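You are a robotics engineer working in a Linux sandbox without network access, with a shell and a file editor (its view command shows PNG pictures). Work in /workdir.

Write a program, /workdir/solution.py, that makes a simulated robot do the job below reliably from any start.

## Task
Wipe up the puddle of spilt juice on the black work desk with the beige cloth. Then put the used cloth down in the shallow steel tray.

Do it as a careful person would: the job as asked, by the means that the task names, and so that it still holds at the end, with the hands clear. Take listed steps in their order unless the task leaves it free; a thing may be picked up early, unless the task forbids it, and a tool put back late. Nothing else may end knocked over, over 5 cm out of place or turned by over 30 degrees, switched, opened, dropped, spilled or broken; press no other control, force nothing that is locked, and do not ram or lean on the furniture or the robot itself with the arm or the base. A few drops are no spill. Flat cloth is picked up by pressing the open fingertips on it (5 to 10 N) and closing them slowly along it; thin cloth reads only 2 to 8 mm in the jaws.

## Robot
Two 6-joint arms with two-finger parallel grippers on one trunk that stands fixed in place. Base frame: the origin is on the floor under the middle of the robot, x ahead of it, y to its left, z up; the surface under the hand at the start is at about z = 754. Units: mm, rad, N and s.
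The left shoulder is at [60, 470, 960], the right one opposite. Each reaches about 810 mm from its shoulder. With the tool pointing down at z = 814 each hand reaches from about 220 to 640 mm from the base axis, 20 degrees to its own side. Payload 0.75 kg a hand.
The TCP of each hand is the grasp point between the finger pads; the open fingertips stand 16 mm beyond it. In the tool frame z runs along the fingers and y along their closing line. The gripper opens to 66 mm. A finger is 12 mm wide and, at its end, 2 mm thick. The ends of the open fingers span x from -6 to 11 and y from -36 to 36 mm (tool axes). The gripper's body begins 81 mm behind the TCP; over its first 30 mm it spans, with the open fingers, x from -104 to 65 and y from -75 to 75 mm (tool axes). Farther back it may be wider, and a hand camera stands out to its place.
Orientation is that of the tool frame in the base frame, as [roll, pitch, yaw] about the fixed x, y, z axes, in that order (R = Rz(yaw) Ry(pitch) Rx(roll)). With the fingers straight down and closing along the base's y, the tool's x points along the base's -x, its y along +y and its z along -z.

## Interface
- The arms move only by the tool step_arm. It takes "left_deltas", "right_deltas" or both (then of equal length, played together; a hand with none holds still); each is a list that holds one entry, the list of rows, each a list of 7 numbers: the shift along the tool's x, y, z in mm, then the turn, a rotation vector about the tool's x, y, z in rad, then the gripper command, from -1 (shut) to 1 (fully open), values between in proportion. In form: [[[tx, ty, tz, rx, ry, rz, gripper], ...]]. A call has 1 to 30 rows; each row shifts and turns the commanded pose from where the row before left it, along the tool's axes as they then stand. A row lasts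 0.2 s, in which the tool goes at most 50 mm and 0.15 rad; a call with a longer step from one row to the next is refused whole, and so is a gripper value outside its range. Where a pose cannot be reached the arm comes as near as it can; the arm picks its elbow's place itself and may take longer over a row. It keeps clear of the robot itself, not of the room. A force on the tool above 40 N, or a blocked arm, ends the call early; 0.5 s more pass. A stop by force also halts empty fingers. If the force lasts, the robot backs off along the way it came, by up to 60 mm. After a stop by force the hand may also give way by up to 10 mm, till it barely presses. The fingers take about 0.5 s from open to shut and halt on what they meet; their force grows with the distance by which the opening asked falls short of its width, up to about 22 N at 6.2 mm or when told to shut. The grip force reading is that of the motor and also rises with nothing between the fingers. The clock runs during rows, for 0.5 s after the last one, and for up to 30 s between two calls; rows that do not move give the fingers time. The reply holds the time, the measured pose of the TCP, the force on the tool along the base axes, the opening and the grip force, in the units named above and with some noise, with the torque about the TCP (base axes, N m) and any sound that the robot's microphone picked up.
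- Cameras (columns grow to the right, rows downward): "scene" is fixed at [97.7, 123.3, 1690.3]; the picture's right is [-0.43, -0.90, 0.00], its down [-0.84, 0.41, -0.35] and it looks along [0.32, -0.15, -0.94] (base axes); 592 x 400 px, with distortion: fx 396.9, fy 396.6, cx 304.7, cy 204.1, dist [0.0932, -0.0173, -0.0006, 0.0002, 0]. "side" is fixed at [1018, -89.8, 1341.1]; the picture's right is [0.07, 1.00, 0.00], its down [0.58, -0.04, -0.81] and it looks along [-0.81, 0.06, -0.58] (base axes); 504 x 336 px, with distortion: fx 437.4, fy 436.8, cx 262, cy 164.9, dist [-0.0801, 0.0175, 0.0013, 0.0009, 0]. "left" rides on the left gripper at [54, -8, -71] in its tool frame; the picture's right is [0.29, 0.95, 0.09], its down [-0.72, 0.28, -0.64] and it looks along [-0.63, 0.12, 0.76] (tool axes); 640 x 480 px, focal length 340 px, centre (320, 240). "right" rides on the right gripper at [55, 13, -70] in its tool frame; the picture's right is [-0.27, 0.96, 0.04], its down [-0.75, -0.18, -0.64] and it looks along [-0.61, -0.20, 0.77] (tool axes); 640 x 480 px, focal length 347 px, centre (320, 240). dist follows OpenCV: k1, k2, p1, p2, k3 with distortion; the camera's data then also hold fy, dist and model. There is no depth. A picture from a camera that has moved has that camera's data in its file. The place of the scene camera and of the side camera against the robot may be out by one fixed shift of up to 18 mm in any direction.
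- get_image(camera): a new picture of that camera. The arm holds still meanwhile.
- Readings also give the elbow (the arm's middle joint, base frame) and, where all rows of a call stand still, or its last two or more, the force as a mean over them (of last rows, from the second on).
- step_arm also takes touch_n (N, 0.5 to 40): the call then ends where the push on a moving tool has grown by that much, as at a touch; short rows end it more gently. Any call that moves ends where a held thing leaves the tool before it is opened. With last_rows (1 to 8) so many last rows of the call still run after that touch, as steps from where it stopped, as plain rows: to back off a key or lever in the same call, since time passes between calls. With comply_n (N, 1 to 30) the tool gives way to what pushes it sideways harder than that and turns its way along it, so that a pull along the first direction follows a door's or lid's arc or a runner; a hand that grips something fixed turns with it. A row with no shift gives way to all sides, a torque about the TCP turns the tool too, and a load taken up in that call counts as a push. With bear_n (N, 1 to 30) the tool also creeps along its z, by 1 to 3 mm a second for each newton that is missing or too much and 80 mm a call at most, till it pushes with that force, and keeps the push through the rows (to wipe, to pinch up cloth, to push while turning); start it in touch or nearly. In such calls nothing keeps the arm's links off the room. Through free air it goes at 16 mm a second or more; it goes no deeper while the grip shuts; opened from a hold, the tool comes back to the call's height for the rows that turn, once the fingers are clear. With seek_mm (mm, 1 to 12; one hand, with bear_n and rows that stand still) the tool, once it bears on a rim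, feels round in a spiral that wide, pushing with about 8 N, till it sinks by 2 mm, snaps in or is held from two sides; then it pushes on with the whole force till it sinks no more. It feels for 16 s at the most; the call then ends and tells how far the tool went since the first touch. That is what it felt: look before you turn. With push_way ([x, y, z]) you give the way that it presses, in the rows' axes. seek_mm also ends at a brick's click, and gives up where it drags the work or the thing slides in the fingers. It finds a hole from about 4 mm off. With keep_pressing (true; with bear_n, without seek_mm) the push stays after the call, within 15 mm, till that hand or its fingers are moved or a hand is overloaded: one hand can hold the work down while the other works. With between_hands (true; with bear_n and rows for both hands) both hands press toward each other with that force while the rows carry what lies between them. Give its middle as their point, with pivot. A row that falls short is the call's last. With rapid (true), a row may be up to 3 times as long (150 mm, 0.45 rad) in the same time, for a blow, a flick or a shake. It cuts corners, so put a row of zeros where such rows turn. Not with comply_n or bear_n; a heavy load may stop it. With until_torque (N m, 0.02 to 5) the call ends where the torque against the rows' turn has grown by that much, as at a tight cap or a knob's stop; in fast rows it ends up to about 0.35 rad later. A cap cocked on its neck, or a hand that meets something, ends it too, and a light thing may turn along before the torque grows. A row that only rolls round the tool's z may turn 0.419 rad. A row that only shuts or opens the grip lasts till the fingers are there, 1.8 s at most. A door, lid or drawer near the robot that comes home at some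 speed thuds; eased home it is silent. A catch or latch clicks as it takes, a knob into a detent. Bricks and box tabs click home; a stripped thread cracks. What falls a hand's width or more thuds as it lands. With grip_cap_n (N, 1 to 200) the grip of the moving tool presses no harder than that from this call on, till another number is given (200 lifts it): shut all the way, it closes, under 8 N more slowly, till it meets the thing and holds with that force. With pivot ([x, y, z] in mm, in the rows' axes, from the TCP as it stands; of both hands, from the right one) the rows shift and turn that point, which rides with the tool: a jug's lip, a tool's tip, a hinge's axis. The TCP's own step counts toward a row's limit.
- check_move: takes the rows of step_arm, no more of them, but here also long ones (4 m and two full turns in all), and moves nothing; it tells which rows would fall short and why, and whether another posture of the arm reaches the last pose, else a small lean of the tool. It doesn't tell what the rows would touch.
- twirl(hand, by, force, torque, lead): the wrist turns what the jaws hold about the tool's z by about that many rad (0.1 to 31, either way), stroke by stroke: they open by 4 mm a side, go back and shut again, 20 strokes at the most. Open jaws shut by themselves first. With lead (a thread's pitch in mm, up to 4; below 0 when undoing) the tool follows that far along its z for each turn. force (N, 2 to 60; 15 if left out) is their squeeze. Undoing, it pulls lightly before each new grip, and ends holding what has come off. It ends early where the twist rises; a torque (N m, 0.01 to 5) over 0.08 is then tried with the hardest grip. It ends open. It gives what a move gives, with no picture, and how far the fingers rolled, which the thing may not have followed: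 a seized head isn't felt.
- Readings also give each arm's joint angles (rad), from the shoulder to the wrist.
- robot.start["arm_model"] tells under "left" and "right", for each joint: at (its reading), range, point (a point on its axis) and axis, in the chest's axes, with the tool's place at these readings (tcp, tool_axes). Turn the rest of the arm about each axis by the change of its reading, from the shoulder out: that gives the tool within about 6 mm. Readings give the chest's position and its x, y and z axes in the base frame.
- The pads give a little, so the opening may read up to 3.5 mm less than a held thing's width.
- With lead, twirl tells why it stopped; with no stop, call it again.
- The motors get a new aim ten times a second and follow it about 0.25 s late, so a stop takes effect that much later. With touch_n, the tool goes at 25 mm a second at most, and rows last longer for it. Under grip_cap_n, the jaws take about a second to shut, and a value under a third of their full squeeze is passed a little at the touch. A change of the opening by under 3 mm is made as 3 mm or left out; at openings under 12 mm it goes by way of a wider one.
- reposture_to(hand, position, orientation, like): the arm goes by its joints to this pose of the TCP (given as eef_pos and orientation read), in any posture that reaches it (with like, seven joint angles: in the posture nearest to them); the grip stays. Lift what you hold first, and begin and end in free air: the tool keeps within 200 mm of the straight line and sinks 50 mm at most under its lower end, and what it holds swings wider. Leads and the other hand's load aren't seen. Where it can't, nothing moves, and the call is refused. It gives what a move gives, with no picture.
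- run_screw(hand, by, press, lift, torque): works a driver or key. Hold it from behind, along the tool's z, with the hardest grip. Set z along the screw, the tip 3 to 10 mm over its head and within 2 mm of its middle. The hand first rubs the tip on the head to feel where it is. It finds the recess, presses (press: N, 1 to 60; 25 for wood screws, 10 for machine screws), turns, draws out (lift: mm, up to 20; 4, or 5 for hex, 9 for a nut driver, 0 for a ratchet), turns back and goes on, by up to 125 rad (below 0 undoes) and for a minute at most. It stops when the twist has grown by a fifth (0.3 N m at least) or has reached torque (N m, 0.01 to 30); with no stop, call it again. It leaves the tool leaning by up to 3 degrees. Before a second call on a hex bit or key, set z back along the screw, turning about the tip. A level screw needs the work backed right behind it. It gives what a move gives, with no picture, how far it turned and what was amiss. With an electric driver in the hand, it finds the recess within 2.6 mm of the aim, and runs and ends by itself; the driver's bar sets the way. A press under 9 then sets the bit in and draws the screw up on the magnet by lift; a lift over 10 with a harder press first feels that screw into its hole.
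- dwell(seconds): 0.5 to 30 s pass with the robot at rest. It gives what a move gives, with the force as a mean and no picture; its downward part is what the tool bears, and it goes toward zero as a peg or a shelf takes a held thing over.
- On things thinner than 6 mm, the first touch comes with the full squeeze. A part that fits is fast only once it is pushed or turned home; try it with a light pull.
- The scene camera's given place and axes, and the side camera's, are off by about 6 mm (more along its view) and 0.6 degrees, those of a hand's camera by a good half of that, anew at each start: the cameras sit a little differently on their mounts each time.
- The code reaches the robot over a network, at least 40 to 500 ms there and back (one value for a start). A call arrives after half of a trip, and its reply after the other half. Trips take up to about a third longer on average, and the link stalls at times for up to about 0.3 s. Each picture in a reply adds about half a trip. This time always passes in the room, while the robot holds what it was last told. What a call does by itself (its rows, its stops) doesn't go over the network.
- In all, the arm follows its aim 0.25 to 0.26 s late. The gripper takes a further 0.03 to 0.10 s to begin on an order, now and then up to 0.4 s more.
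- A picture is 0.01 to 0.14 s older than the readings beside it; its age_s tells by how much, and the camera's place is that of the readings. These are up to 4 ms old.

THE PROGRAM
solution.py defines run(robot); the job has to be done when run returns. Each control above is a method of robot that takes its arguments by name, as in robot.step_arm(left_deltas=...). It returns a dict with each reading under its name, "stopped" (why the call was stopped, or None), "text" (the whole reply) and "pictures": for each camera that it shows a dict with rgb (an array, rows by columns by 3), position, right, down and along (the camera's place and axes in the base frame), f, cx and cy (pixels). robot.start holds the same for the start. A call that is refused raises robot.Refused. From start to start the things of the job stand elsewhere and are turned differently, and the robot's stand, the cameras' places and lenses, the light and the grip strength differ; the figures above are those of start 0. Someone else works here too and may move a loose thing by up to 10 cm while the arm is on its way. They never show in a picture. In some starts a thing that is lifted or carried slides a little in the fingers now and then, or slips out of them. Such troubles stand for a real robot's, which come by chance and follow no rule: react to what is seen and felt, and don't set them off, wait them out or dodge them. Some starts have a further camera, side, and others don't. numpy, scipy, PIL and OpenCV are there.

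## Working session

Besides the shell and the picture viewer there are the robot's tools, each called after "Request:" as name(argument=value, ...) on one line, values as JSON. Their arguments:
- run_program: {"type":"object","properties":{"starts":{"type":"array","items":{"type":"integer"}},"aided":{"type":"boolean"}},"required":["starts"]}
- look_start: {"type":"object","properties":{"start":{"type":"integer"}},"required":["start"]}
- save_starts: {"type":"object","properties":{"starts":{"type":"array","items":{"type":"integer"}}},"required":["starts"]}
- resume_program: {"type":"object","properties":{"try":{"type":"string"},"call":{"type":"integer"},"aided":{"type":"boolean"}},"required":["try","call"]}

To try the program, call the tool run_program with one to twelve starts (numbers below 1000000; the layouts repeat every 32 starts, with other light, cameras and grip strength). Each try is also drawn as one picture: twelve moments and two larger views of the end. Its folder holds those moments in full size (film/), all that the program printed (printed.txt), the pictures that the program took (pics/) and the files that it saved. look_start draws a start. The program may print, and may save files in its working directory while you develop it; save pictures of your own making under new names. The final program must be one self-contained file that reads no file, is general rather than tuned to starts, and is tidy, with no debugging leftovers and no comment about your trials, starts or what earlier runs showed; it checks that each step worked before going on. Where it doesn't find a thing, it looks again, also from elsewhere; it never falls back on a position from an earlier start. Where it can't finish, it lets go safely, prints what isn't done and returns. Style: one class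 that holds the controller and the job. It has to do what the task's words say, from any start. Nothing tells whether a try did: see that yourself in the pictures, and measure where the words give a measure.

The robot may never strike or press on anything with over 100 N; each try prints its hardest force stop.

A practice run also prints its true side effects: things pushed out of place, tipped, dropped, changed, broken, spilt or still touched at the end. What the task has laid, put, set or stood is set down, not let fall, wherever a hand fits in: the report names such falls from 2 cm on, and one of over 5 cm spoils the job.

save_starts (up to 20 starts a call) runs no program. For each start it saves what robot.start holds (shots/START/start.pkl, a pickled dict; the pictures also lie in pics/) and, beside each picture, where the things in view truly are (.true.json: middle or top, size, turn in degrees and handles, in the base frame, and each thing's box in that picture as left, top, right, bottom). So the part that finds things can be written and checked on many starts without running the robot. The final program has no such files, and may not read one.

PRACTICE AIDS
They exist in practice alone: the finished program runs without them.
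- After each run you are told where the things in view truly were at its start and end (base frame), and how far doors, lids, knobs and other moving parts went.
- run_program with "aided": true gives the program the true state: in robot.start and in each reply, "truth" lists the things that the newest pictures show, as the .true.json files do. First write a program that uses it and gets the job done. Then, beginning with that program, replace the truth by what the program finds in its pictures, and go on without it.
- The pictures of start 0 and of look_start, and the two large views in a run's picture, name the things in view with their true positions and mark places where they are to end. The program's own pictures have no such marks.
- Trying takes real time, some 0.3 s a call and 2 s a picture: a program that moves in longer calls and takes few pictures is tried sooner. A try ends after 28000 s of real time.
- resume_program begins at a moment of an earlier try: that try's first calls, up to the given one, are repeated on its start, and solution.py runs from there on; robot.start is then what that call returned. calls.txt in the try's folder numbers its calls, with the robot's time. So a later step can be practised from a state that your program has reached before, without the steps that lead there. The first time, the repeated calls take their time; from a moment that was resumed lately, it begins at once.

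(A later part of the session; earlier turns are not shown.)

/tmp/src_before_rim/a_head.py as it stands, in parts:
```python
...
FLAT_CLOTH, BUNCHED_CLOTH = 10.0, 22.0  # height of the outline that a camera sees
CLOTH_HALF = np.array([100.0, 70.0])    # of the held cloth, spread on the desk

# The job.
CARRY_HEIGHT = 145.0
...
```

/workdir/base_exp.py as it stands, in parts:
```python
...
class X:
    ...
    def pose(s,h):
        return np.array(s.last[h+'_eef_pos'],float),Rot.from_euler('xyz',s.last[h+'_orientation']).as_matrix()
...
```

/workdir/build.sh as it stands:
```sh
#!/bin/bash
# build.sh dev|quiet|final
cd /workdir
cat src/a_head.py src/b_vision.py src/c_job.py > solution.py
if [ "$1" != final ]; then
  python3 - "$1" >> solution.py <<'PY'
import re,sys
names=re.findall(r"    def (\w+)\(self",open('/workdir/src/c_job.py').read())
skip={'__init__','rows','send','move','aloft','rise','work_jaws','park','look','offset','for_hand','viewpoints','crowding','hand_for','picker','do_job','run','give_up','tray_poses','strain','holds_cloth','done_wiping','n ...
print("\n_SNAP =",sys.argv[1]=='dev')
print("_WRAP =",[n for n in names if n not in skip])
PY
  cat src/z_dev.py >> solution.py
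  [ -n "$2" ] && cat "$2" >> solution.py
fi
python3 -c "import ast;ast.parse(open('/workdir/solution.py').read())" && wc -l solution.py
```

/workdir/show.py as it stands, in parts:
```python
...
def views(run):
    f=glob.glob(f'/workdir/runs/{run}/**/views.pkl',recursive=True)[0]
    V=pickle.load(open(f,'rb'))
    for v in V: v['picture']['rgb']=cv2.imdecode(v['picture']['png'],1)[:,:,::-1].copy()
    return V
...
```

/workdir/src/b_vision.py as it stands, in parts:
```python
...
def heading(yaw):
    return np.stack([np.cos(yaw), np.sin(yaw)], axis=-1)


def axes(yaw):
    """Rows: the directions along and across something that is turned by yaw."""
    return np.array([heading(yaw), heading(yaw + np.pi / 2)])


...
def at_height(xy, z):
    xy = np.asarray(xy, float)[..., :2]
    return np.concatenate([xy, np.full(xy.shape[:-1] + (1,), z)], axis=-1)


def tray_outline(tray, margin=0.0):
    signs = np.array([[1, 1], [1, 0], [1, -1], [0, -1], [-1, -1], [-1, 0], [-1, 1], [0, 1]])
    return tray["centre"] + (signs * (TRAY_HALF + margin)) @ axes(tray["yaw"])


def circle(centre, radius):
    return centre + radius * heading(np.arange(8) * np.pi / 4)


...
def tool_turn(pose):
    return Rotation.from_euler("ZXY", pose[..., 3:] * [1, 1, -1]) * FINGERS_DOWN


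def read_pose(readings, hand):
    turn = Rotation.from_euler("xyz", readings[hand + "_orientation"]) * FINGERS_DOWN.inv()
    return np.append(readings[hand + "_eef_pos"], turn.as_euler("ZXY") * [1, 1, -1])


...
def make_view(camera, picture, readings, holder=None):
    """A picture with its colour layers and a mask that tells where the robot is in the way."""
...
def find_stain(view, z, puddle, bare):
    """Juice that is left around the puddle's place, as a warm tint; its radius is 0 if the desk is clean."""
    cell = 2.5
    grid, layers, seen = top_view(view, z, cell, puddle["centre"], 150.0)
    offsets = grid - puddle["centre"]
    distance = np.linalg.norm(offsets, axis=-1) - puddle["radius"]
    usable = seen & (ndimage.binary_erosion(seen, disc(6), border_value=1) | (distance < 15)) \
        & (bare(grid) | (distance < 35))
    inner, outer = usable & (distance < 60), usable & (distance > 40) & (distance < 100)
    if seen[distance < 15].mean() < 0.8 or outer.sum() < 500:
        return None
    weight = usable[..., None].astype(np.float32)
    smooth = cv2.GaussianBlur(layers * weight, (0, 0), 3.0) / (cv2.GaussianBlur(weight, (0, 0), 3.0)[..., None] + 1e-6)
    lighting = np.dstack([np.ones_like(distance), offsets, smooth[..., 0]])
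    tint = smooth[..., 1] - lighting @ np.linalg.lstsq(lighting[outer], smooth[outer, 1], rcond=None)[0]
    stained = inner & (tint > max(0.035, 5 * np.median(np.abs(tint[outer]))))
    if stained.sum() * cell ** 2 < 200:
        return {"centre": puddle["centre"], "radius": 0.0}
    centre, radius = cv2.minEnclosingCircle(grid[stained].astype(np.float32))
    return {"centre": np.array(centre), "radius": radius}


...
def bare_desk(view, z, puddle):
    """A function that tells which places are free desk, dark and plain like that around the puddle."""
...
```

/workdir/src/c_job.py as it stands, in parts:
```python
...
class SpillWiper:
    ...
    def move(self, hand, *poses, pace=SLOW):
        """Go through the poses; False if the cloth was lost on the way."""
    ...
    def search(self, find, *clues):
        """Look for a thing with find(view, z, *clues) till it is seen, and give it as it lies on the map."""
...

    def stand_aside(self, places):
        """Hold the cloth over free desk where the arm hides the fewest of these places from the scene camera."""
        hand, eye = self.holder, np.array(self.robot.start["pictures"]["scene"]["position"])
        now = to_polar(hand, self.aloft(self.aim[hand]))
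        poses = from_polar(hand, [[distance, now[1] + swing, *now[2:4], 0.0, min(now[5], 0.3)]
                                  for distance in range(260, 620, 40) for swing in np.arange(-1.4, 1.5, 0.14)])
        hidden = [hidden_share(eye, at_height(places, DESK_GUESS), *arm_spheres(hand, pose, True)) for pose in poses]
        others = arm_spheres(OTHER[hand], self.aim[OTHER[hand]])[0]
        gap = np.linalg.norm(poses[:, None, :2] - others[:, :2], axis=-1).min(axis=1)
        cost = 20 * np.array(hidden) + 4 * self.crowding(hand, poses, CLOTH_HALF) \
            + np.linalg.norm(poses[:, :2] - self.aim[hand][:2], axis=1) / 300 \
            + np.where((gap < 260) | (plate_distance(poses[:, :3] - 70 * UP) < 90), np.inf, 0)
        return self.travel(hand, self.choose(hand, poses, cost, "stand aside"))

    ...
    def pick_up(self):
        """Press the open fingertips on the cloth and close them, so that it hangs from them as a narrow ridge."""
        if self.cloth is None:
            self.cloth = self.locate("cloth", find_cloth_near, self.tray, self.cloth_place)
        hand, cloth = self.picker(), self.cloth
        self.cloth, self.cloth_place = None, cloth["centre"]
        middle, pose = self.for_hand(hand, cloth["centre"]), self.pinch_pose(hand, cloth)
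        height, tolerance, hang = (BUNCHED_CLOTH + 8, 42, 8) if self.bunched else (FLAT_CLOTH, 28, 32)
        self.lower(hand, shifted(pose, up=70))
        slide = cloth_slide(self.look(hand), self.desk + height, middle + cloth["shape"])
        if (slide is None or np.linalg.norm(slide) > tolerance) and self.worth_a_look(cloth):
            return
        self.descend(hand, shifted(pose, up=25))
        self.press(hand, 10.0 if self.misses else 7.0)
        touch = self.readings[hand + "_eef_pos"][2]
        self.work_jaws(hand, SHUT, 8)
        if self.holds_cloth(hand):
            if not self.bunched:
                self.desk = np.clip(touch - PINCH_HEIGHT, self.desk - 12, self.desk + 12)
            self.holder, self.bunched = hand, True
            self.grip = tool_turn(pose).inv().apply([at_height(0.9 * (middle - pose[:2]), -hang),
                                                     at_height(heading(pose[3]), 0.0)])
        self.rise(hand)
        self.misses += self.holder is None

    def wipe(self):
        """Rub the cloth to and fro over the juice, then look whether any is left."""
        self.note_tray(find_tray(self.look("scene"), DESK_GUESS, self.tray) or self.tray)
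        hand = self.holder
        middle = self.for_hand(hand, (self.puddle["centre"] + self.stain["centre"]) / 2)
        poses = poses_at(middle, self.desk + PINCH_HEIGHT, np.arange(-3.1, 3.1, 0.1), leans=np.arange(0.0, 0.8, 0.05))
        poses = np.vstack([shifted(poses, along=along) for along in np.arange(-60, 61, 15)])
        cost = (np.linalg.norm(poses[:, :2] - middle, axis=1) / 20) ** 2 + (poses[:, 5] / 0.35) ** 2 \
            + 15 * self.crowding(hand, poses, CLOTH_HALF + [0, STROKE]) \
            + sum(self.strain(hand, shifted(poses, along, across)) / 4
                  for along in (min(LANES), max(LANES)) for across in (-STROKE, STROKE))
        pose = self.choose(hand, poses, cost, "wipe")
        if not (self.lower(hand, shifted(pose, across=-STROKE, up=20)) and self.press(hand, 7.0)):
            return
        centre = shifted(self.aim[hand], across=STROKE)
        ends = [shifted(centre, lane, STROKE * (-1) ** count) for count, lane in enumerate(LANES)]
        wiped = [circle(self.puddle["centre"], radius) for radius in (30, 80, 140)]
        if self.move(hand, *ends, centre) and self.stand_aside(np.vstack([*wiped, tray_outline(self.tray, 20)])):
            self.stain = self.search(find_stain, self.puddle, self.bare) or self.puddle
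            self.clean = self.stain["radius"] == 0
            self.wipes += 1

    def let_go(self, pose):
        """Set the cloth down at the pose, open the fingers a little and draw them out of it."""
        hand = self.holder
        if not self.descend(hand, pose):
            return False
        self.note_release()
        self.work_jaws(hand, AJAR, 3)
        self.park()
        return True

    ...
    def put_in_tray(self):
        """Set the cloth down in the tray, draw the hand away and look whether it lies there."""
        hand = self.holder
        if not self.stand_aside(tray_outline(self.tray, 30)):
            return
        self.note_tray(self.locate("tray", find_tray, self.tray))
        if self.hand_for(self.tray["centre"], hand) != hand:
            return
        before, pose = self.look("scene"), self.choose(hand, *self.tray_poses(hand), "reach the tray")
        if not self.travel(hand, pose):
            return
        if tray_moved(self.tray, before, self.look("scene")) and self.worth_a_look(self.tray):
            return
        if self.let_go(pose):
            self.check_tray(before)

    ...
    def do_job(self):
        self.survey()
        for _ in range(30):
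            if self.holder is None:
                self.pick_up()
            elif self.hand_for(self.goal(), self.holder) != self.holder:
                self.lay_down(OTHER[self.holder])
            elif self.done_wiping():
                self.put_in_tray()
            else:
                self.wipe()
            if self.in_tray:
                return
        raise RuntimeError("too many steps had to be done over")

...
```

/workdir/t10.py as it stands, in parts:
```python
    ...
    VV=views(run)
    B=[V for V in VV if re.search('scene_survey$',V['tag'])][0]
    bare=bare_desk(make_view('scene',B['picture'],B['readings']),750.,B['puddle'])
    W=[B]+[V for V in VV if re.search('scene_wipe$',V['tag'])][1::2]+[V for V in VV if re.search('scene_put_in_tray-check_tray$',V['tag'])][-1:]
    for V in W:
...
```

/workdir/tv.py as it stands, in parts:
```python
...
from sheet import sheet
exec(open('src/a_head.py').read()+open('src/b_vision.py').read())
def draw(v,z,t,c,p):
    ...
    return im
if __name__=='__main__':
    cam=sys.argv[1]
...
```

View /workdir/view/a.png

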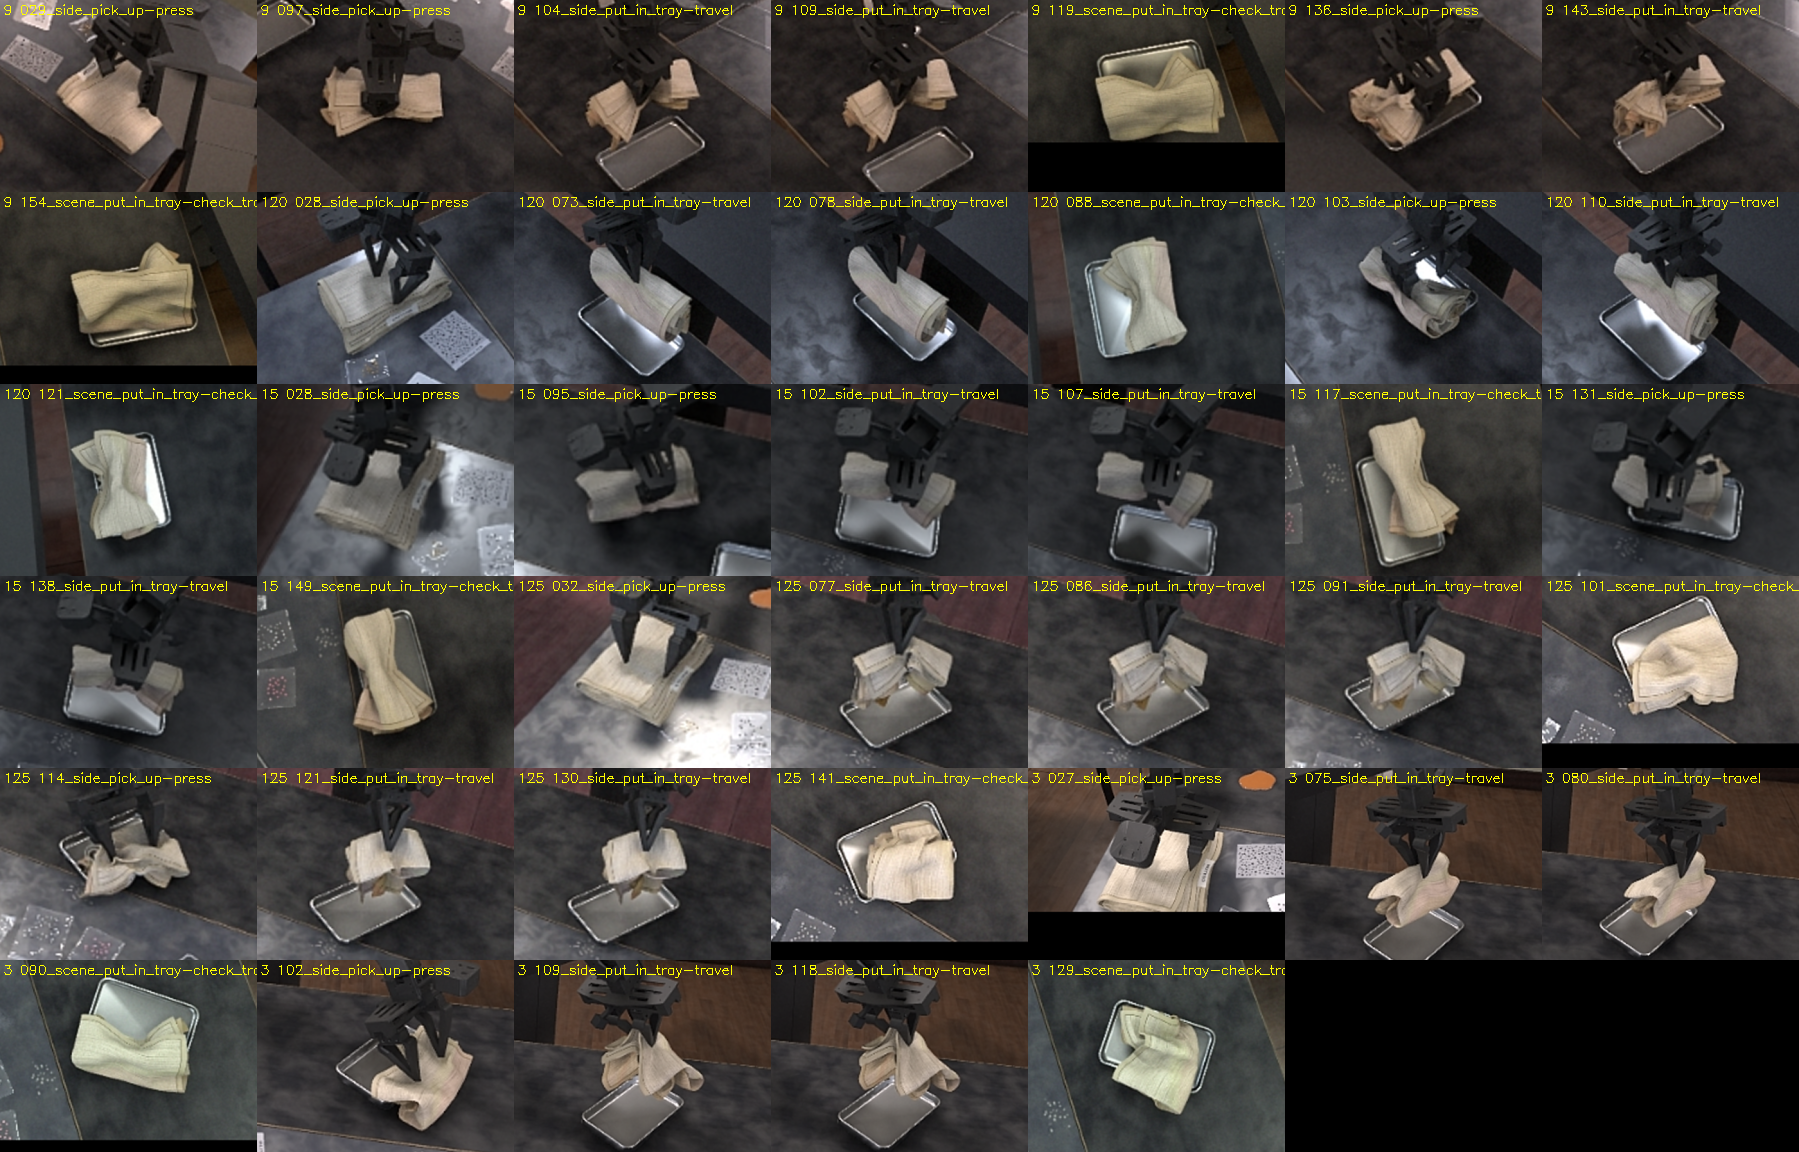

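```bash
cd /workdir && python3 - <<'E'
s=open('src/c_job.py').read()
old='''            self.grip = tool_turn(pose).inv().apply([at_height(0.9 * (middle - pose[:2]), -hang),
                                                     at_height(heading(pose[3]), 0.0)])
'''
new='''            beside = (axes(pose[3]) @ (middle - pose[:2]) * OFF_CENTRE_KEPT) @ axes(pose[3])
            self.grip = tool_turn(pose).inv().apply([at_height(beside, -hang), at_height(heading(pose[3]), 0.0)])
'''
assert old in s;s=s.replace(old,new)
old='''        """Hold the cloth over free desk where the arm hides the fewest of these places from the scene camera."""'''
new='''        """Hold the cloth over free desk, where it neither shades these places nor hides them from the scene camera."""'''
assert old in s;s=s.replace(old,new)
old='''            + np.linalg.norm(poses[:, :2] - self.aim[hand][:2], axis=1) / 300 \\
'''
new=old+'''            + np.maximum(250 - np.linalg.norm(poses[:, :2] - places[0], axis=1), 0) / 40 \\
'''
assert old in s;s=s.replace(old,new)
s=s.replace("def stand_aside(self, places):","def stand_aside(self, centre, places):").replace("poses[:, :2] - places[0], axis=1","poses[:, :2] - centre, axis=1")
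s=s.replace('''where it neither shades these places nor hides them from the scene camera."""''','''so as not to shade the centre or hide the places from the scene camera."""''')
old=s[s.index("        wiped = [circle("):s.index("    def let_go(")]
new='''        spill = self.puddle["centre"]
        watched = np.vstack([*(circle(spill, radius) for radius in (30, 80, 140)), tray_outline(self.tray, 20)])
        if self.move(hand, *ends, centre) and self.stand_aside(spill, watched):
            self.wipes += 1
            self.check_desk()

    def check_desk(self):
        self.stain = self.search(find_stain, self.puddle, self.bare) or self.puddle
        self.clean = self.stain["radius"] == 0

'''
s=s.replace(old,new)
s=s.replace("self.stand_aside(tray_outline(self.tray, 30))",'self.stand_aside(self.tray["centre"], tray_outline(self.tray, 30))')
old='''            if self.in_tray:
                return
'''
new='''            if self.in_tray:
                return self.check_desk()
'''
assert old in s;s=s.replace(old,new)
open('src/c_job.py','w').write(s)
s=open('src/a_head.py').read()
s=s.replace('''spread on the desk
''','''spread on the desk
OFF_CENTRE_KEPT = np.array([0.9, 0.3])  # how much of a pinch's offset stays, along and across the ridge
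''')
open('src/a_head.py','w').write(s)
s=open('src/b_vision.py').read()
old='''    stained = inner & (tint > max(0.035, 5 * np.median(np.abs(tint[outer]))))
'''
new='''    shade = np.maximum(np.median(smooth[outer, 0]) - smooth[..., 0], 0)     # shadows have a tint of their own
    stained = inner & (tint - 0.06 * shade > max(0.035, 5 * np.median(np.abs(tint[outer]))))
'''
assert old in s;s=s.replace(old,new)
open('src/b_vision.py','w').write(s)
E
cat > t22.py <<'E'
import sys,re
from show import views
src=open('tv.py').read().split("if __name__")[0].replace("+open('src/b_vision.py').read())","+open('src/b_vision.py').read().replace('    if stained.sum()','    DEV.update(peak=(tint-.06*shade)[inner].max())\\n    if stained.sum()'))")
DEV={};exec(src)
for run in sys.argv[1:]:
    VV=views(run)
    B=[V for V in VV if re.search('scene_survey$',V['tag'])][0]
    bare=bare_desk(make_view('scene',B['picture'],B['readings']),750.,B['puddle'])
    W=[V for i,V in enumerate(VV) if re.search('scene_wipe(-check_desk)?$',V['tag']) and ('stand_aside' in VV[i-1]['tag'] or 'check_desk' in V['tag'])]+[V for V in VV if re.search('scene_put_in_tray-check_tray$',V['tag'])][-1:]
    o=[]
    for V in W:
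        DEV.clear();st=find_stain(make_view('scene',V['picture'],V['readings'],V['holder']),750.,V['puddle'],bare)
        o.append('-' if st is None else '%.3f%s'%(DEV['peak'],'*'*(st['radius']>0)))
    print(run,*o)
E
python3 t22.py $(ls runs | grep -E '^01[013]')
```

```text
010_start10 0.044* 0.021 0.009
010_start114 0.041* 0.009 0.014
010_start116 0.081* 0.018 0.018
010_start136 0.015 0.008 0.008
010_start14 0.044* 0.016 0.011 0.006
010_start21 0.049* 0.009 0.013
010_start23 0.045 0.014 0.015 0.016
010_start27 0.043* 0.008 0.012
010_start3 0.050* 0.009 0.017
010_start72 0.033 0.022 0.016
011_start1 0.034 0.024 0.049
011_start114 0.039 0.011 0.012
011_start117 0.032 0.019 0.014
011_start125 0.053* 0.013 0.011
011_start135 0.015 0.014 0.010
011_start2 0.026 0.019 0.013
011_start22 0.071* 0.029 0.010
011_start30 0.031 0.011 0.012
011_start5 0.029 0.010 0.008
011_start6 0.095* 0.021 0.024
011_start9 0.040* 0.028 0.016
013_start101 0.070* 0.027 0.022 0.034 0.030 0.025 0.011
013_start120 0.042* 0.017 0.010
013_start125 0.058* 0.032 0.016
013_start129 0.023 0.015 0.058*
013_start15 0.033 0.013 0.015
013_start21 0.038 0.009 0.011
013_start3 0.030 0.008 0.015
013_start5 0.042 0.011 0.015
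013_start7 0.062* 0.020 0.011
013_start9 0.038 0.014 0.016
```

```bash
cd /workdir && python3 t10.py 013_start129 011_start6 2>&1 | tail -3; python3 -c "
import cv2
im=cv2.imread('view/b.png');cv2.imwrite('view/b.png',cv2.resize(im,None,fx=.7,fy=.7,interpolation=cv2.INTER_AREA))"
```

```text
(no output)
```

View /workdir/view/b.png

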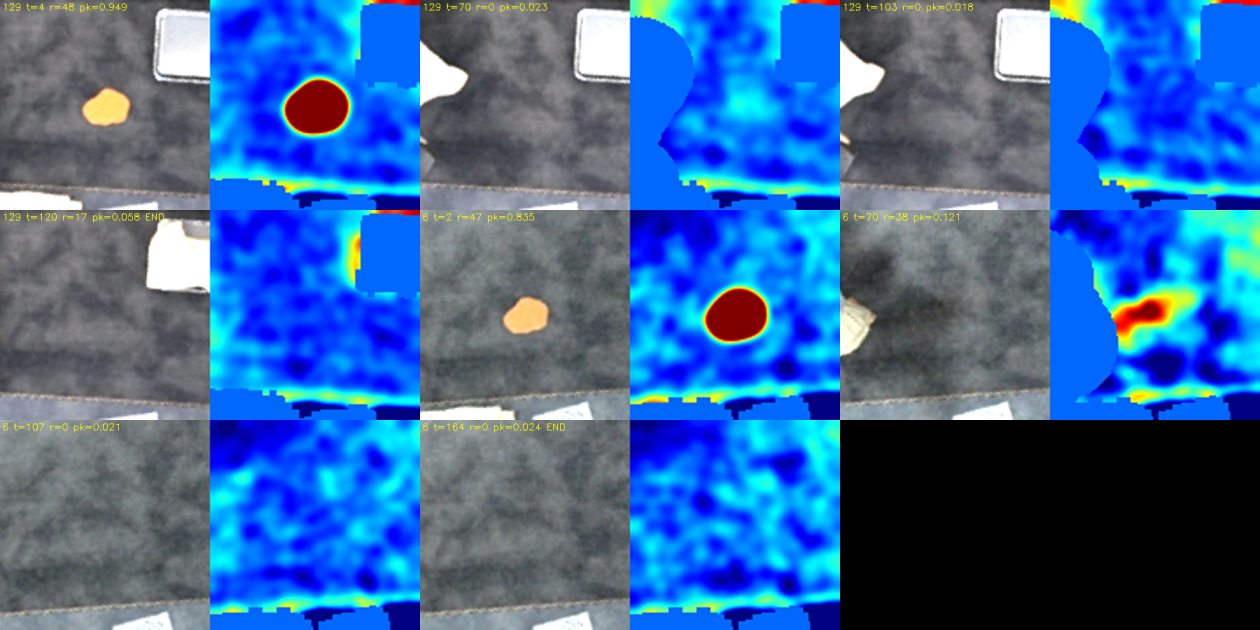

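```bash
cd /workdir && python3 - <<'E'
s=open('src/c_job.py').read()
old='''            if self.in_tray:
                return self.check_desk()
        raise RuntimeError("too many steps had to be done over")
'''
new='''            if self.in_tray:
                break
        else:
            raise RuntimeError("too many steps had to be done over")
        if not self.clean:
            self.check_desk()
'''
assert old in s;s=s.replace(old,new)
open('src/c_job.py','w').write(s)
E
./build.sh final; awk 'length>120{print FILENAME": "FNR": "length}' solution.py; python3 -m pyflakes solution.py 2>&1 | head; python3 - <<'E'
import re
s=open('/workdir/solution.py').read()
for n in set(re.findall(r'def (\w+)',s)+re.findall(r'\b[A-Z][A-Z_]{2,}\b',s)):
    if len(re.findall(r'\b'+n+r'\b',s))<2: print('unused',n)
E
grep -n -i -E "start [0-9]|trial|debug|DEV|truth|open\(" solution.py | head
./build.sh quiet; (OMP_NUM_THREADS=1 python3 mock.py 0 $(seq 0 35) 37 40 46 > /tmp/m1.txt 2>&1 &  OMP_NUM_THREADS=1 python3 mock.py 0 $(seq 100 139) > /tmp/m2.txt 2>&1; wait); cat /tmp/m1.txt /tmp/m2.txt | awk '/^==/{s=$2} /Stopping|Error|Not done/{print s": "$0}' | grep -v "Not done" | cut -c1-150; grep -c "lies in the tray" /tmp/m1.txt /tmp/m2.txt; ./build.sh final
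```

```text
1091 solution.py
python3.13: No module named pyflakes
unused INTER_LINEAR
unused MORPH_ELLIPSE
unused TM_CCORR
unused __init__
1177 solution.py
112: Stopping, because the tray is nowhere to be seen.
/tmp/m1.txt:39
/tmp/m2.txt:39
1091 solution.py
```

Request:
run_program(starts=[1028,1035,1036,1040,1041,1043,1049,1050,1052,1055,1024,1042])

```text
start 1028: the program ran to its end; ended at 183 s after 96 calls; force stops 0; side effects: none; picture: runs/014_start1028/film.png
truly, at the start (base frame, mm): beige cloth middle [557.0, -190.0, 760.0], its own corners [[644.0, -110.0, 762.0], [637.0, -124.0, 765.0], [635.0, -149.0, 769.0], [641.0, -109.0, 759.0]], 26% lying open; steel tool tray top [345.0, 179.0, 758.0], turned -20.0 degrees; steel tool tray middle [345.0, 179.0, 763.0], turned -20.0 degrees; nail sticker sheet middle [517.0, -46.0, 755.0], its own corners [[494.0, -91.0, 755.0], [555.0, -81.0, 755.0], [540.0, 0.0, 755.0], [479.0, -11.0, 755.0]], 100% lying open; gold stud pouch middle [637.0, -73.0, 758.0]; black bead pouch middle [607.0, 16.0, 761.0]; silver stud pouch middle [597.0, 166.0, 757.0]; pink bead pouch middle [592.0, 241.0, 758.0]; empty film wrapper middle [617.0, 107.0, 757.0], its own corners [[579.0, 121.0, 759.0], [579.0, 100.0, 755.0], [653.0, 93.0, 759.0], [655.0, 115.0, 755.0]], 87% lying open; pearl bead pouch middle [649.0, 42.0, 757.0]
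truly, at the end (base frame, mm): beige cloth middle [347.0, 175.0, 783.0], its own corners [[272.0, 189.0, 760.0], [275.0, 128.0, 770.0], [261.0, 161.0, 799.0], [302.0, 168.0, 766.0]], 15% lying open; steel tool tray top [345.0, 179.0, 758.0], turned -20.0 degrees; practice tile middle [409.0, 657.0, 759.0], turned -14.0 degrees; steel tool tray middle [345.0, 179.0, 763.0], turned -20.0 degrees; practice tile middle [224.0, -795.0, 759.0], turned -83.0 degrees; clear box lid middle [646.0, 421.0, 761.0], turned -90.0 degrees
The juice is wiped up.
The cloth lies in the tray.

start 1035: the program ran to its end; ended at 155 s after 71 calls; force stops 0; side effects: none; picture: runs/014_start1035/film.png
truly, at the start (base frame, mm): beige cloth middle [633.0, -131.0, 762.0], its own corners [[712.0, -43.0, 764.0], [707.0, -57.0, 767.0], [708.0, -82.0, 771.0], [709.0, -43.0, 761.0]], 26% lying open; steel tool tray top [378.0, 109.0, 760.0], turned -27.0 degrees; steel tool tray middle [378.0, 109.0, 765.0], turned -27.0 degrees; nail sticker sheet middle [579.0, 8.0, 757.0], its own corners [[561.0, -40.0, 756.0], [620.0, -23.0, 756.0], [598.0, 56.0, 756.0], [538.0, 39.0, 756.0]], 100% lying open; silver stud pouch middle [638.0, 227.0, 759.0]; pink bead pouch middle [626.0, 302.0, 759.0]; empty film wrapper middle [664.0, 171.0, 759.0], its own corners [[625.0, 181.0, 761.0], [627.0, 159.0, 756.0], [702.0, 159.0, 761.0], [701.0, 182.0, 757.0]], 87% lying open; black bead pouch middle [663.0, 79.0, 763.0]; pearl bead pouch middle [702.0, 109.0, 759.0]; gold stud pouch middle [702.0, -7.0, 760.0]
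truly, at the end (base frame, mm): beige cloth middle [374.0, 109.0, 784.0], its own corners [[436.0, 78.0, 762.0], [464.0, 120.0, 777.0], [457.0, 86.0, 802.0], [412.0, 119.0, 762.0]], 17% lying open; steel tool tray top [378.0, 109.0, 760.0], turned -27.0 degrees; practice tile middle [478.0, 677.0, 761.0], turned -1.0 degrees; practice tile middle [288.0, -777.0, 761.0], turned -90.0 degrees; practice tile middle [406.0, -772.0, 761.0], turned -115.0 degrees
The juice is wiped up.
The cloth lies in the tray.

start 1036: the program ran to its end; ended at 138 s after 74 calls; force stops 0; side effects: none; picture: runs/014_start1036/film.png
truly, at the start (base frame, mm): beige cloth middle [601.0, -212.0, 758.0], its own corners [[691.0, -135.0, 761.0], [683.0, -148.0, 763.0], [681.0, -173.0, 767.0], [688.0, -134.0, 757.0]], 26% lying open; steel tool tray top [293.0, 66.0, 756.0], turned -131.0 degrees; steel tool tray middle [293.0, 66.0, 761.0], turned -131.0 degrees; nail sticker sheet middle [566.0, -66.0, 753.0], its own corners [[541.0, -111.0, 753.0], [603.0, -102.0, 753.0], [591.0, -21.0, 753.0], [530.0, -30.0, 753.0]], 100% lying open; silver stud pouch middle [654.0, 143.0, 756.0]; black bead pouch middle [658.0, -8.0, 759.0]; empty film wrapper middle [671.0, 83.0, 755.0], its own corners [[634.0, 98.0, 757.0], [633.0, 77.0, 753.0], [708.0, 67.0, 757.0], [710.0, 89.0, 753.0]], 87% lying open; pink bead pouch middle [651.0, 218.0, 756.0]; pearl bead pouch middle [701.0, 17.0, 756.0]; gold stud pouch middle [686.0, -98.0, 756.0]
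truly, at the end (base frame, mm): beige cloth middle [293.0, 63.0, 782.0], its own corners [[310.0, 148.0, 764.0], [266.0, 138.0, 775.0], [307.0, 144.0, 796.0], [314.0, 135.0, 762.0]], 17% lying open; steel tool tray top [293.0, 66.0, 756.0], turned -131.0 degrees; practice tile middle [489.0, 604.0, 757.0], turned -10.0 degrees; practice tile middle [156.0, -784.0, 757.0], turned -121.0 degrees; practice tile middle [273.0, -818.0, 757.0], turned -45.0 degrees
The juice is wiped up.
The cloth lies in the tray.

start 1040: the program ran to its end; ended at 117 s after 69 calls; force stops 0; side effects: none; picture: runs/014_start1040/film.png
truly, at the start (base frame, mm): beige cloth middle [643.0, -199.0, 756.0], its own corners [[720.0, -109.0, 758.0], [715.0, -124.0, 761.0], [716.0, -149.0, 765.0], [717.0, -109.0, 755.0]], 26% lying open; steel tool tray top [284.0, 104.0, 754.0], turned -129.0 degrees; steel tool tray middle [284.0, 104.0, 759.0], turned -129.0 degrees; nail sticker sheet middle [586.0, -61.0, 751.0], its own corners [[569.0, -109.0, 750.0], [628.0, -91.0, 750.0], [604.0, -12.0, 750.0], [545.0, -31.0, 750.0]], 100% lying open; silver stud pouch middle [640.0, 159.0, 753.0]; black bead pouch middle [668.0, 12.0, 757.0]; empty film wrapper middle [667.0, 103.0, 753.0], its own corners [[628.0, 113.0, 755.0], [630.0, 91.0, 750.0], [705.0, 93.0, 755.0], [705.0, 115.0, 751.0]], 87% lying open; pink bead pouch middle [626.0, 233.0, 753.0]; pearl bead pouch middle [707.0, 43.0, 753.0]
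truly, at the end (base frame, mm): beige cloth middle [283.0, 106.0, 779.0], its own corners [[318.0, 155.0, 756.0], [287.0, 153.0, 770.0], [310.0, 175.0, 761.0], [299.0, 107.0, 759.0]], 16% lying open; steel tool tray top [284.0, 104.0, 754.0], turned -129.0 degrees
The juice is wiped up.
The cloth lies in the tray.

start 1041: the program ran to its end; ended at 138 s after 71 calls; force stops 0; side effects: none; picture: runs/014_start1041/film.png
truly, at the start (base frame, mm): beige cloth middle [628.0, -205.0, 751.0], its own corners [[714.0, -123.0, 753.0], [707.0, -137.0, 756.0], [706.0, -162.0, 760.0], [711.0, -122.0, 750.0]], 26% lying open; steel tool tray top [370.0, 100.0, 749.0], turned 140.0 degrees; steel tool tray middle [370.0, 100.0, 754.0], turned 140.0 degrees; nail sticker sheet middle [586.0, -61.0, 746.0], its own corners [[563.0, -108.0, 746.0], [624.0, -95.0, 746.0], [608.0, -15.0, 746.0], [547.0, -27.0, 746.0]], 100% lying open; silver stud pouch middle [661.0, 152.0, 748.0]; gold stud pouch middle [706.0, -86.0, 749.0]; black bead pouch middle [674.0, 2.0, 752.0]; pink bead pouch middle [655.0, 227.0, 749.0]; empty film wrapper middle [682.0, 94.0, 748.0], its own corners [[645.0, 107.0, 750.0], [645.0, 85.0, 746.0], [719.0, 80.0, 750.0], [721.0, 102.0, 746.0]], 87% lying open
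truly, at the end (base frame, mm): beige cloth middle [371.0, 94.0, 775.0], its own corners [[293.0, 125.0, 751.0], [301.0, 99.0, 751.0], [292.0, 118.0, 770.0], [321.0, 119.0, 757.0]], 16% lying open; steel tool tray top [370.0, 100.0, 749.0], turned 140.0 degrees; practice tile middle [488.0, 675.0, 750.0], turned -10.0 degrees; sixty second key middle [532.0, 757.0, 835.0], slid to -0.0 (shut 0.0, open 2.0); practice tile middle [233.0, -821.0, 750.0], turned -95.0 degrees
truly, parts that move: sixty second key slides from 0 (shut) to 2 (open) mm: -0 at the start, -0 to -0 on the way, -0 at the end
The juice is wiped up.
The cloth lies in the tray.

start 1043: the program ran to its end; ended at 155 s after 92 calls; force stops 0; side effects: none; picture: runs/014_start1043/film.png
truly, at the start (base frame, mm): beige cloth middle [644.0, -154.0, 749.0], its own corners [[729.0, -71.0, 751.0], [722.0, -85.0, 754.0], [722.0, -110.0, 758.0], [725.0, -71.0, 747.0]], 26% lying open; steel tool tray top [440.0, 233.0, 746.0], turned 62.0 degrees; steel tool tray middle [440.0, 233.0, 752.0], turned 62.0 degrees; nail sticker sheet middle [600.0, -11.0, 743.0], its own corners [[578.0, -58.0, 743.0], [639.0, -45.0, 743.0], [622.0, 35.0, 743.0], [561.0, 22.0, 743.0]], 100% lying open; silver stud pouch middle [673.0, 203.0, 746.0]; pink bead pouch middle [665.0, 278.0, 746.0]; empty film wrapper middle [695.0, 145.0, 745.0], its own corners [[657.0, 158.0, 748.0], [657.0, 136.0, 743.0], [732.0, 131.0, 748.0], [733.0, 154.0, 744.0]], 87% lying open; black bead pouch middle [688.0, 54.0, 750.0]; pearl bead pouch middle [729.0, 81.0, 746.0]; gold stud pouch middle [721.0, -35.0, 746.0]
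truly, at the end (base frame, mm): beige cloth middle [430.0, 231.0, 771.0], its own corners [[459.0, 301.0, 749.0], [422.0, 294.0, 748.0], [448.0, 316.0, 768.0], [443.0, 267.0, 748.0]], 17% lying open; steel tool tray top [440.0, 233.0, 746.0], turned 62.0 degrees; steel tool tray middle [440.0, 233.0, 752.0], turned 62.0 degrees; practice tile middle [331.0, -769.0, 748.0], turned -81.0 degrees; practice tile middle [257.0, -776.0, 748.0], turned -94.0 degrees
The juice is wiped up.
The cloth lies in the tray.

start 1049: the program ran to its end; ended at 162 s after 96 calls; force stops 0; side effects: none; picture: runs/014_start1049/film.png
truly, at the start (base frame, mm): beige cloth middle [631.0, -225.0, 748.0], its own corners [[719.0, -146.0, 750.0], [711.0, -160.0, 753.0], [710.0, -184.0, 757.0], [715.0, -145.0, 747.0]], 26% lying open; steel tool tray top [466.0, 96.0, 746.0], turned -171.0 degrees; steel tool tray middle [466.0, 96.0, 751.0], turned -171.0 degrees; nail sticker sheet middle [592.0, -81.0, 743.0], its own corners [[569.0, -126.0, 742.0], [630.0, -116.0, 742.0], [616.0, -35.0, 742.0], [555.0, -45.0, 742.0]], 100% lying open; silver stud pouch middle [674.0, 130.0, 745.0]; pink bead pouch middle [670.0, 206.0, 745.0]; empty film wrapper middle [693.0, 72.0, 745.0], its own corners [[656.0, 86.0, 747.0], [655.0, 64.0, 742.0], [730.0, 56.0, 747.0], [732.0, 79.0, 743.0]], 87% lying open; black bead pouch middle [682.0, -20.0, 749.0]; pearl bead pouch middle [725.0, 6.0, 745.0]; gold stud pouch middle [712.0, -109.0, 746.0]
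truly, at the end (base frame, mm): beige cloth middle [467.0, 102.0, 770.0], its own corners [[399.0, 67.0, 748.0], [419.0, 23.0, 763.0], [390.0, 56.0, 781.0], [439.0, 63.0, 756.0]], 15% lying open; steel tool tray top [466.0, 96.0, 746.0], turned -171.0 degrees; practice tile middle [503.0, 647.0, 747.0], turned -9.0 degrees; practice tile middle [293.0, -827.0, 747.0], turned -83.0 degrees
The juice is wiped up.
The cloth lies in the tray.

start 1050: the program ran to its end; ended at 210 s after 92 calls; force stops 0; side effects: none; picture: runs/014_start1050/film.png
truly, at the start (base frame, mm): beige cloth middle [565.0, -148.0, 763.0], its own corners [[645.0, -61.0, 765.0], [639.0, -75.0, 768.0], [640.0, -100.0, 772.0], [641.0, -60.0, 761.0]], 26% lying open; steel tool tray top [327.0, 172.0, 760.0], turned -78.0 degrees; steel tool tray middle [327.0, 172.0, 766.0], turned -78.0 degrees; silver stud pouch middle [572.0, 210.0, 760.0]; pink bead pouch middle [560.0, 284.0, 760.0]; empty film wrapper middle [597.0, 153.0, 759.0], its own corners [[559.0, 163.0, 762.0], [560.0, 142.0, 757.0], [635.0, 142.0, 762.0], [635.0, 164.0, 758.0]], 87% lying open; nail sticker sheet middle [512.0, -9.0, 757.0], its own corners [[493.0, -56.0, 757.0], [553.0, -40.0, 757.0], [531.0, 39.0, 757.0], [471.0, 23.0, 757.0]], 100% lying open; black bead pouch middle [596.0, 61.0, 764.0]; pearl bead pouch middle [635.0, 92.0, 760.0]; gold stud pouch middle [635.0, -25.0, 760.0]; clear box lid middle [585.0, 469.0, 763.0], turned -99.0 degrees
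truly, at the end (base frame, mm): beige cloth middle [326.0, 172.0, 787.0], its own corners [[298.0, 237.0, 764.0], [270.0, 223.0, 765.0], [281.0, 245.0, 793.0], [299.0, 202.0, 767.0]], 13% lying open; steel tool tray top [327.0, 172.0, 760.0], turned -78.0 degrees; steel tool tray middle [327.0, 172.0, 766.0], turned -78.0 degrees; clear box lid middle [585.0, 469.0, 763.0], turned -99.0 degrees; practice tile middle [337.0, -777.0, 762.0], turned -37.0 degrees; practice tile middle [217.0, -793.0, 762.0], turned -90.0 degrees; pink bead pouch middle [560.0, 284.0, 760.0]
The juice is wiped up.
The cloth lies in the tray.

start 1052: the program ran to its end; ended at 190 s after 93 calls; force stops 0; side effects: none; picture: runs/014_start1052/film.png
truly, at the start (base frame, mm): beige cloth middle [545.0, -177.0, 755.0], its own corners [[631.0, -95.0, 757.0], [624.0, -109.0, 760.0], [623.0, -134.0, 764.0], [627.0, -95.0, 753.0]], 26% lying open; steel tool tray top [310.0, 200.0, 752.0], turned -96.0 degrees; steel tool tray middle [310.0, 200.0, 758.0], turned -96.0 degrees; nail sticker sheet middle [503.0, -33.0, 750.0], its own corners [[480.0, -79.0, 749.0], [541.0, -67.0, 749.0], [525.0, 13.0, 749.0], [464.0, 1.0, 749.0]], 100% lying open; silver stud pouch middle [579.0, 180.0, 752.0]; gold stud pouch middle [623.0, -59.0, 753.0]; black bead pouch middle [591.0, 30.0, 756.0]; empty film wrapper middle [600.0, 121.0, 751.0], its own corners [[562.0, 135.0, 754.0], [562.0, 113.0, 749.0], [637.0, 107.0, 754.0], [639.0, 130.0, 750.0]], 87% lying open; pink bead pouch middle [573.0, 255.0, 752.0]; pearl bead pouch middle [633.0, 57.0, 752.0]
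truly, at the end (base frame, mm): beige cloth middle [312.0, 202.0, 780.0], its own corners [[270.0, 277.0, 774.0], [280.0, 280.0, 776.0], [311.0, 288.0, 785.0], [297.0, 259.0, 757.0]], 15% lying open; steel tool tray top [310.0, 200.0, 752.0], turned -96.0 degrees; practice tile middle [472.0, 638.0, 754.0], turned 1.0 degrees; steel tool tray middle [310.0, 200.0, 758.0], turned -96.0 degrees; practice tile middle [222.0, -787.0, 754.0], turned -82.0 degrees; practice tile middle [147.0, -792.0, 754.0], turned -95.0 degrees; clear box lid middle [627.0, 433.0, 755.0], turned -85.0 degrees; pink bead pouch middle [573.0, 255.0, 752.0]
The juice is wiped up.
The cloth lies in the tray.

start 1055: the program ran to its end; ended at 132 s after 74 calls; force stops 0; side effects: none; picture: runs/014_start1055/film.png
truly, at the start (base frame, mm): beige cloth middle [567.0, -210.0, 754.0], its own corners [[659.0, -135.0, 756.0], [651.0, -148.0, 759.0], [648.0, -173.0, 763.0], [655.0, -134.0, 752.0]], 26% lying open; steel tool tray top [315.0, 120.0, 751.0], turned -107.0 degrees; steel tool tray middle [315.0, 120.0, 757.0], turned -107.0 degrees; nail sticker sheet middle [535.0, -64.0, 748.0], its own corners [[510.0, -109.0, 748.0], [571.0, -101.0, 748.0], [561.0, -20.0, 748.0], [499.0, -27.0, 748.0]], 100% lying open; gold stud pouch middle [654.0, -98.0, 751.0]; silver stud pouch middle [626.0, 143.0, 751.0]; black bead pouch middle [628.0, -7.0, 755.0]; empty film wrapper middle [643.0, 83.0, 750.0], its own corners [[606.0, 99.0, 753.0], [605.0, 78.0, 748.0], [679.0, 67.0, 753.0], [682.0, 89.0, 749.0]], 87% lying open; pink bead pouch middle [625.0, 219.0, 751.0]; pearl bead pouch middle [672.0, 17.0, 751.0]
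truly, at the end (base frame, mm): beige cloth middle [321.0, 112.0, 780.0], its own corners [[303.0, 199.0, 754.0], [283.0, 168.0, 763.0], [290.0, 190.0, 776.0], [323.0, 173.0, 758.0]], 15% lying open; steel tool tray top [315.0, 120.0, 751.0], turned -107.0 degrees; practice tile middle [550.0, 640.0, 753.0], turned -23.0 degrees; practice tile middle [235.0, -779.0, 753.0], turned -102.0 degrees; steel tool tray middle [315.0, 120.0, 757.0], turned -107.0 degrees
The juice is wiped up.
The cloth lies in the tray.

start 1024: the program ran to its end; ended at 187 s after 99 calls; force stops 0; side effects: none; picture: runs/014_start1024/film.png
truly, at the start (base frame, mm): beige cloth middle [529.0, -280.0, 759.0], its own corners [[623.0, -208.0, 762.0], [615.0, -221.0, 765.0], [611.0, -246.0, 768.0], [620.0, -207.0, 758.0]], 26% lying open; steel tool tray top [398.0, 236.0, 757.0], turned 96.0 degrees; nail sticker sheet middle [502.0, -133.0, 754.0], its own corners [[475.0, -176.0, 754.0], [537.0, -171.0, 754.0], [530.0, -89.0, 754.0], [468.0, -95.0, 754.0]], 100% lying open; gold stud pouch middle [620.0, -171.0, 757.0]; steel tool tray middle [398.0, 236.0, 763.0], turned 96.0 degrees; black bead pouch middle [597.0, -79.0, 761.0]; pearl bead pouch middle [642.0, -57.0, 757.0]; silver stud pouch middle [601.0, 71.0, 757.0]; empty film wrapper middle [616.0, 10.0, 756.0], its own corners [[580.0, 28.0, 758.0], [577.0, 6.0, 754.0], [651.0, -8.0, 759.0], [655.0, 14.0, 754.0]], 87% lying open; pink bead pouch middle [603.0, 146.0, 757.0]
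truly, at the end (base frame, mm): beige cloth middle [397.0, 236.0, 779.0], its own corners [[359.0, 311.0, 785.0], [347.0, 288.0, 764.0], [351.0, 303.0, 774.0], [403.0, 303.0, 759.0]], 16% lying open; steel tool tray top [398.0, 236.0, 757.0], turned 96.0 degrees; steel tool tray middle [398.0, 236.0, 763.0], turned 96.0 degrees
The juice is wiped up.
The cloth lies in the tray.

start 1042: the program ran to its end; ended at 179 s after 100 calls; force stops 0; side effects: none; picture: runs/014_start1042/film.png
truly, at the start (base frame, mm): beige cloth middle [537.0, -179.0, 760.0], its own corners [[626.0, -101.0, 763.0], [618.0, -114.0, 765.0], [616.0, -139.0, 769.0], [622.0, -100.0, 759.0]], 26% lying open; steel tool tray top [241.0, 216.0, 758.0], turned -57.0 degrees; steel tool tray middle [241.0, 216.0, 763.0], turned -57.0 degrees; practice tile middle [422.0, 621.0, 759.0], turned -31.0 degrees; practice tile middle [194.0, -778.0, 759.0], turned -84.0 degrees; practice tile middle [119.0, -781.0, 759.0], turned -97.0 degrees; sixty second key middle [476.0, 786.0, 844.0], slid to -0.0 (shut 0.0, open 2.0); gel brush middle [-4.0, -826.0, 759.0], turned -88.0 degrees; gel pot lid middle [218.0, -888.0, 774.0], turned -168.0 degrees; gel pot lid middle [143.0, -890.0, 774.0], turned -160.0 degrees; gel pot middle [218.0, -888.0, 765.0], turned -168.0 degrees; gel pot middle [143.0, -890.0, 765.0], turned -160.0 degrees
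truly, at the end (base frame, mm): beige cloth middle [254.0, 202.0, 784.0], its own corners [[206.0, 283.0, 760.0], [176.0, 233.0, 760.0], [187.0, 257.0, 783.0], [206.0, 269.0, 768.0]], 15% lying open; steel tool tray top [241.0, 216.0, 758.0], turned -57.0 degrees; practice tile middle [422.0, 621.0, 759.0], turned -31.0 degrees; steel tool tray middle [241.0, 216.0, 763.0], turned -57.0 degrees; practice tile middle [194.0, -778.0, 759.0], turned -84.0 degrees; practice tile middle [119.0, -781.0, 759.0], turned -97.0 degrees
truly, parts that move: sixty second key slides from 0 (shut) to 2 (open) mm: -0 at the start, -0 to -0 on the way, -0 at the end
The juice is wiped up.
The cloth lies in the tray.
```

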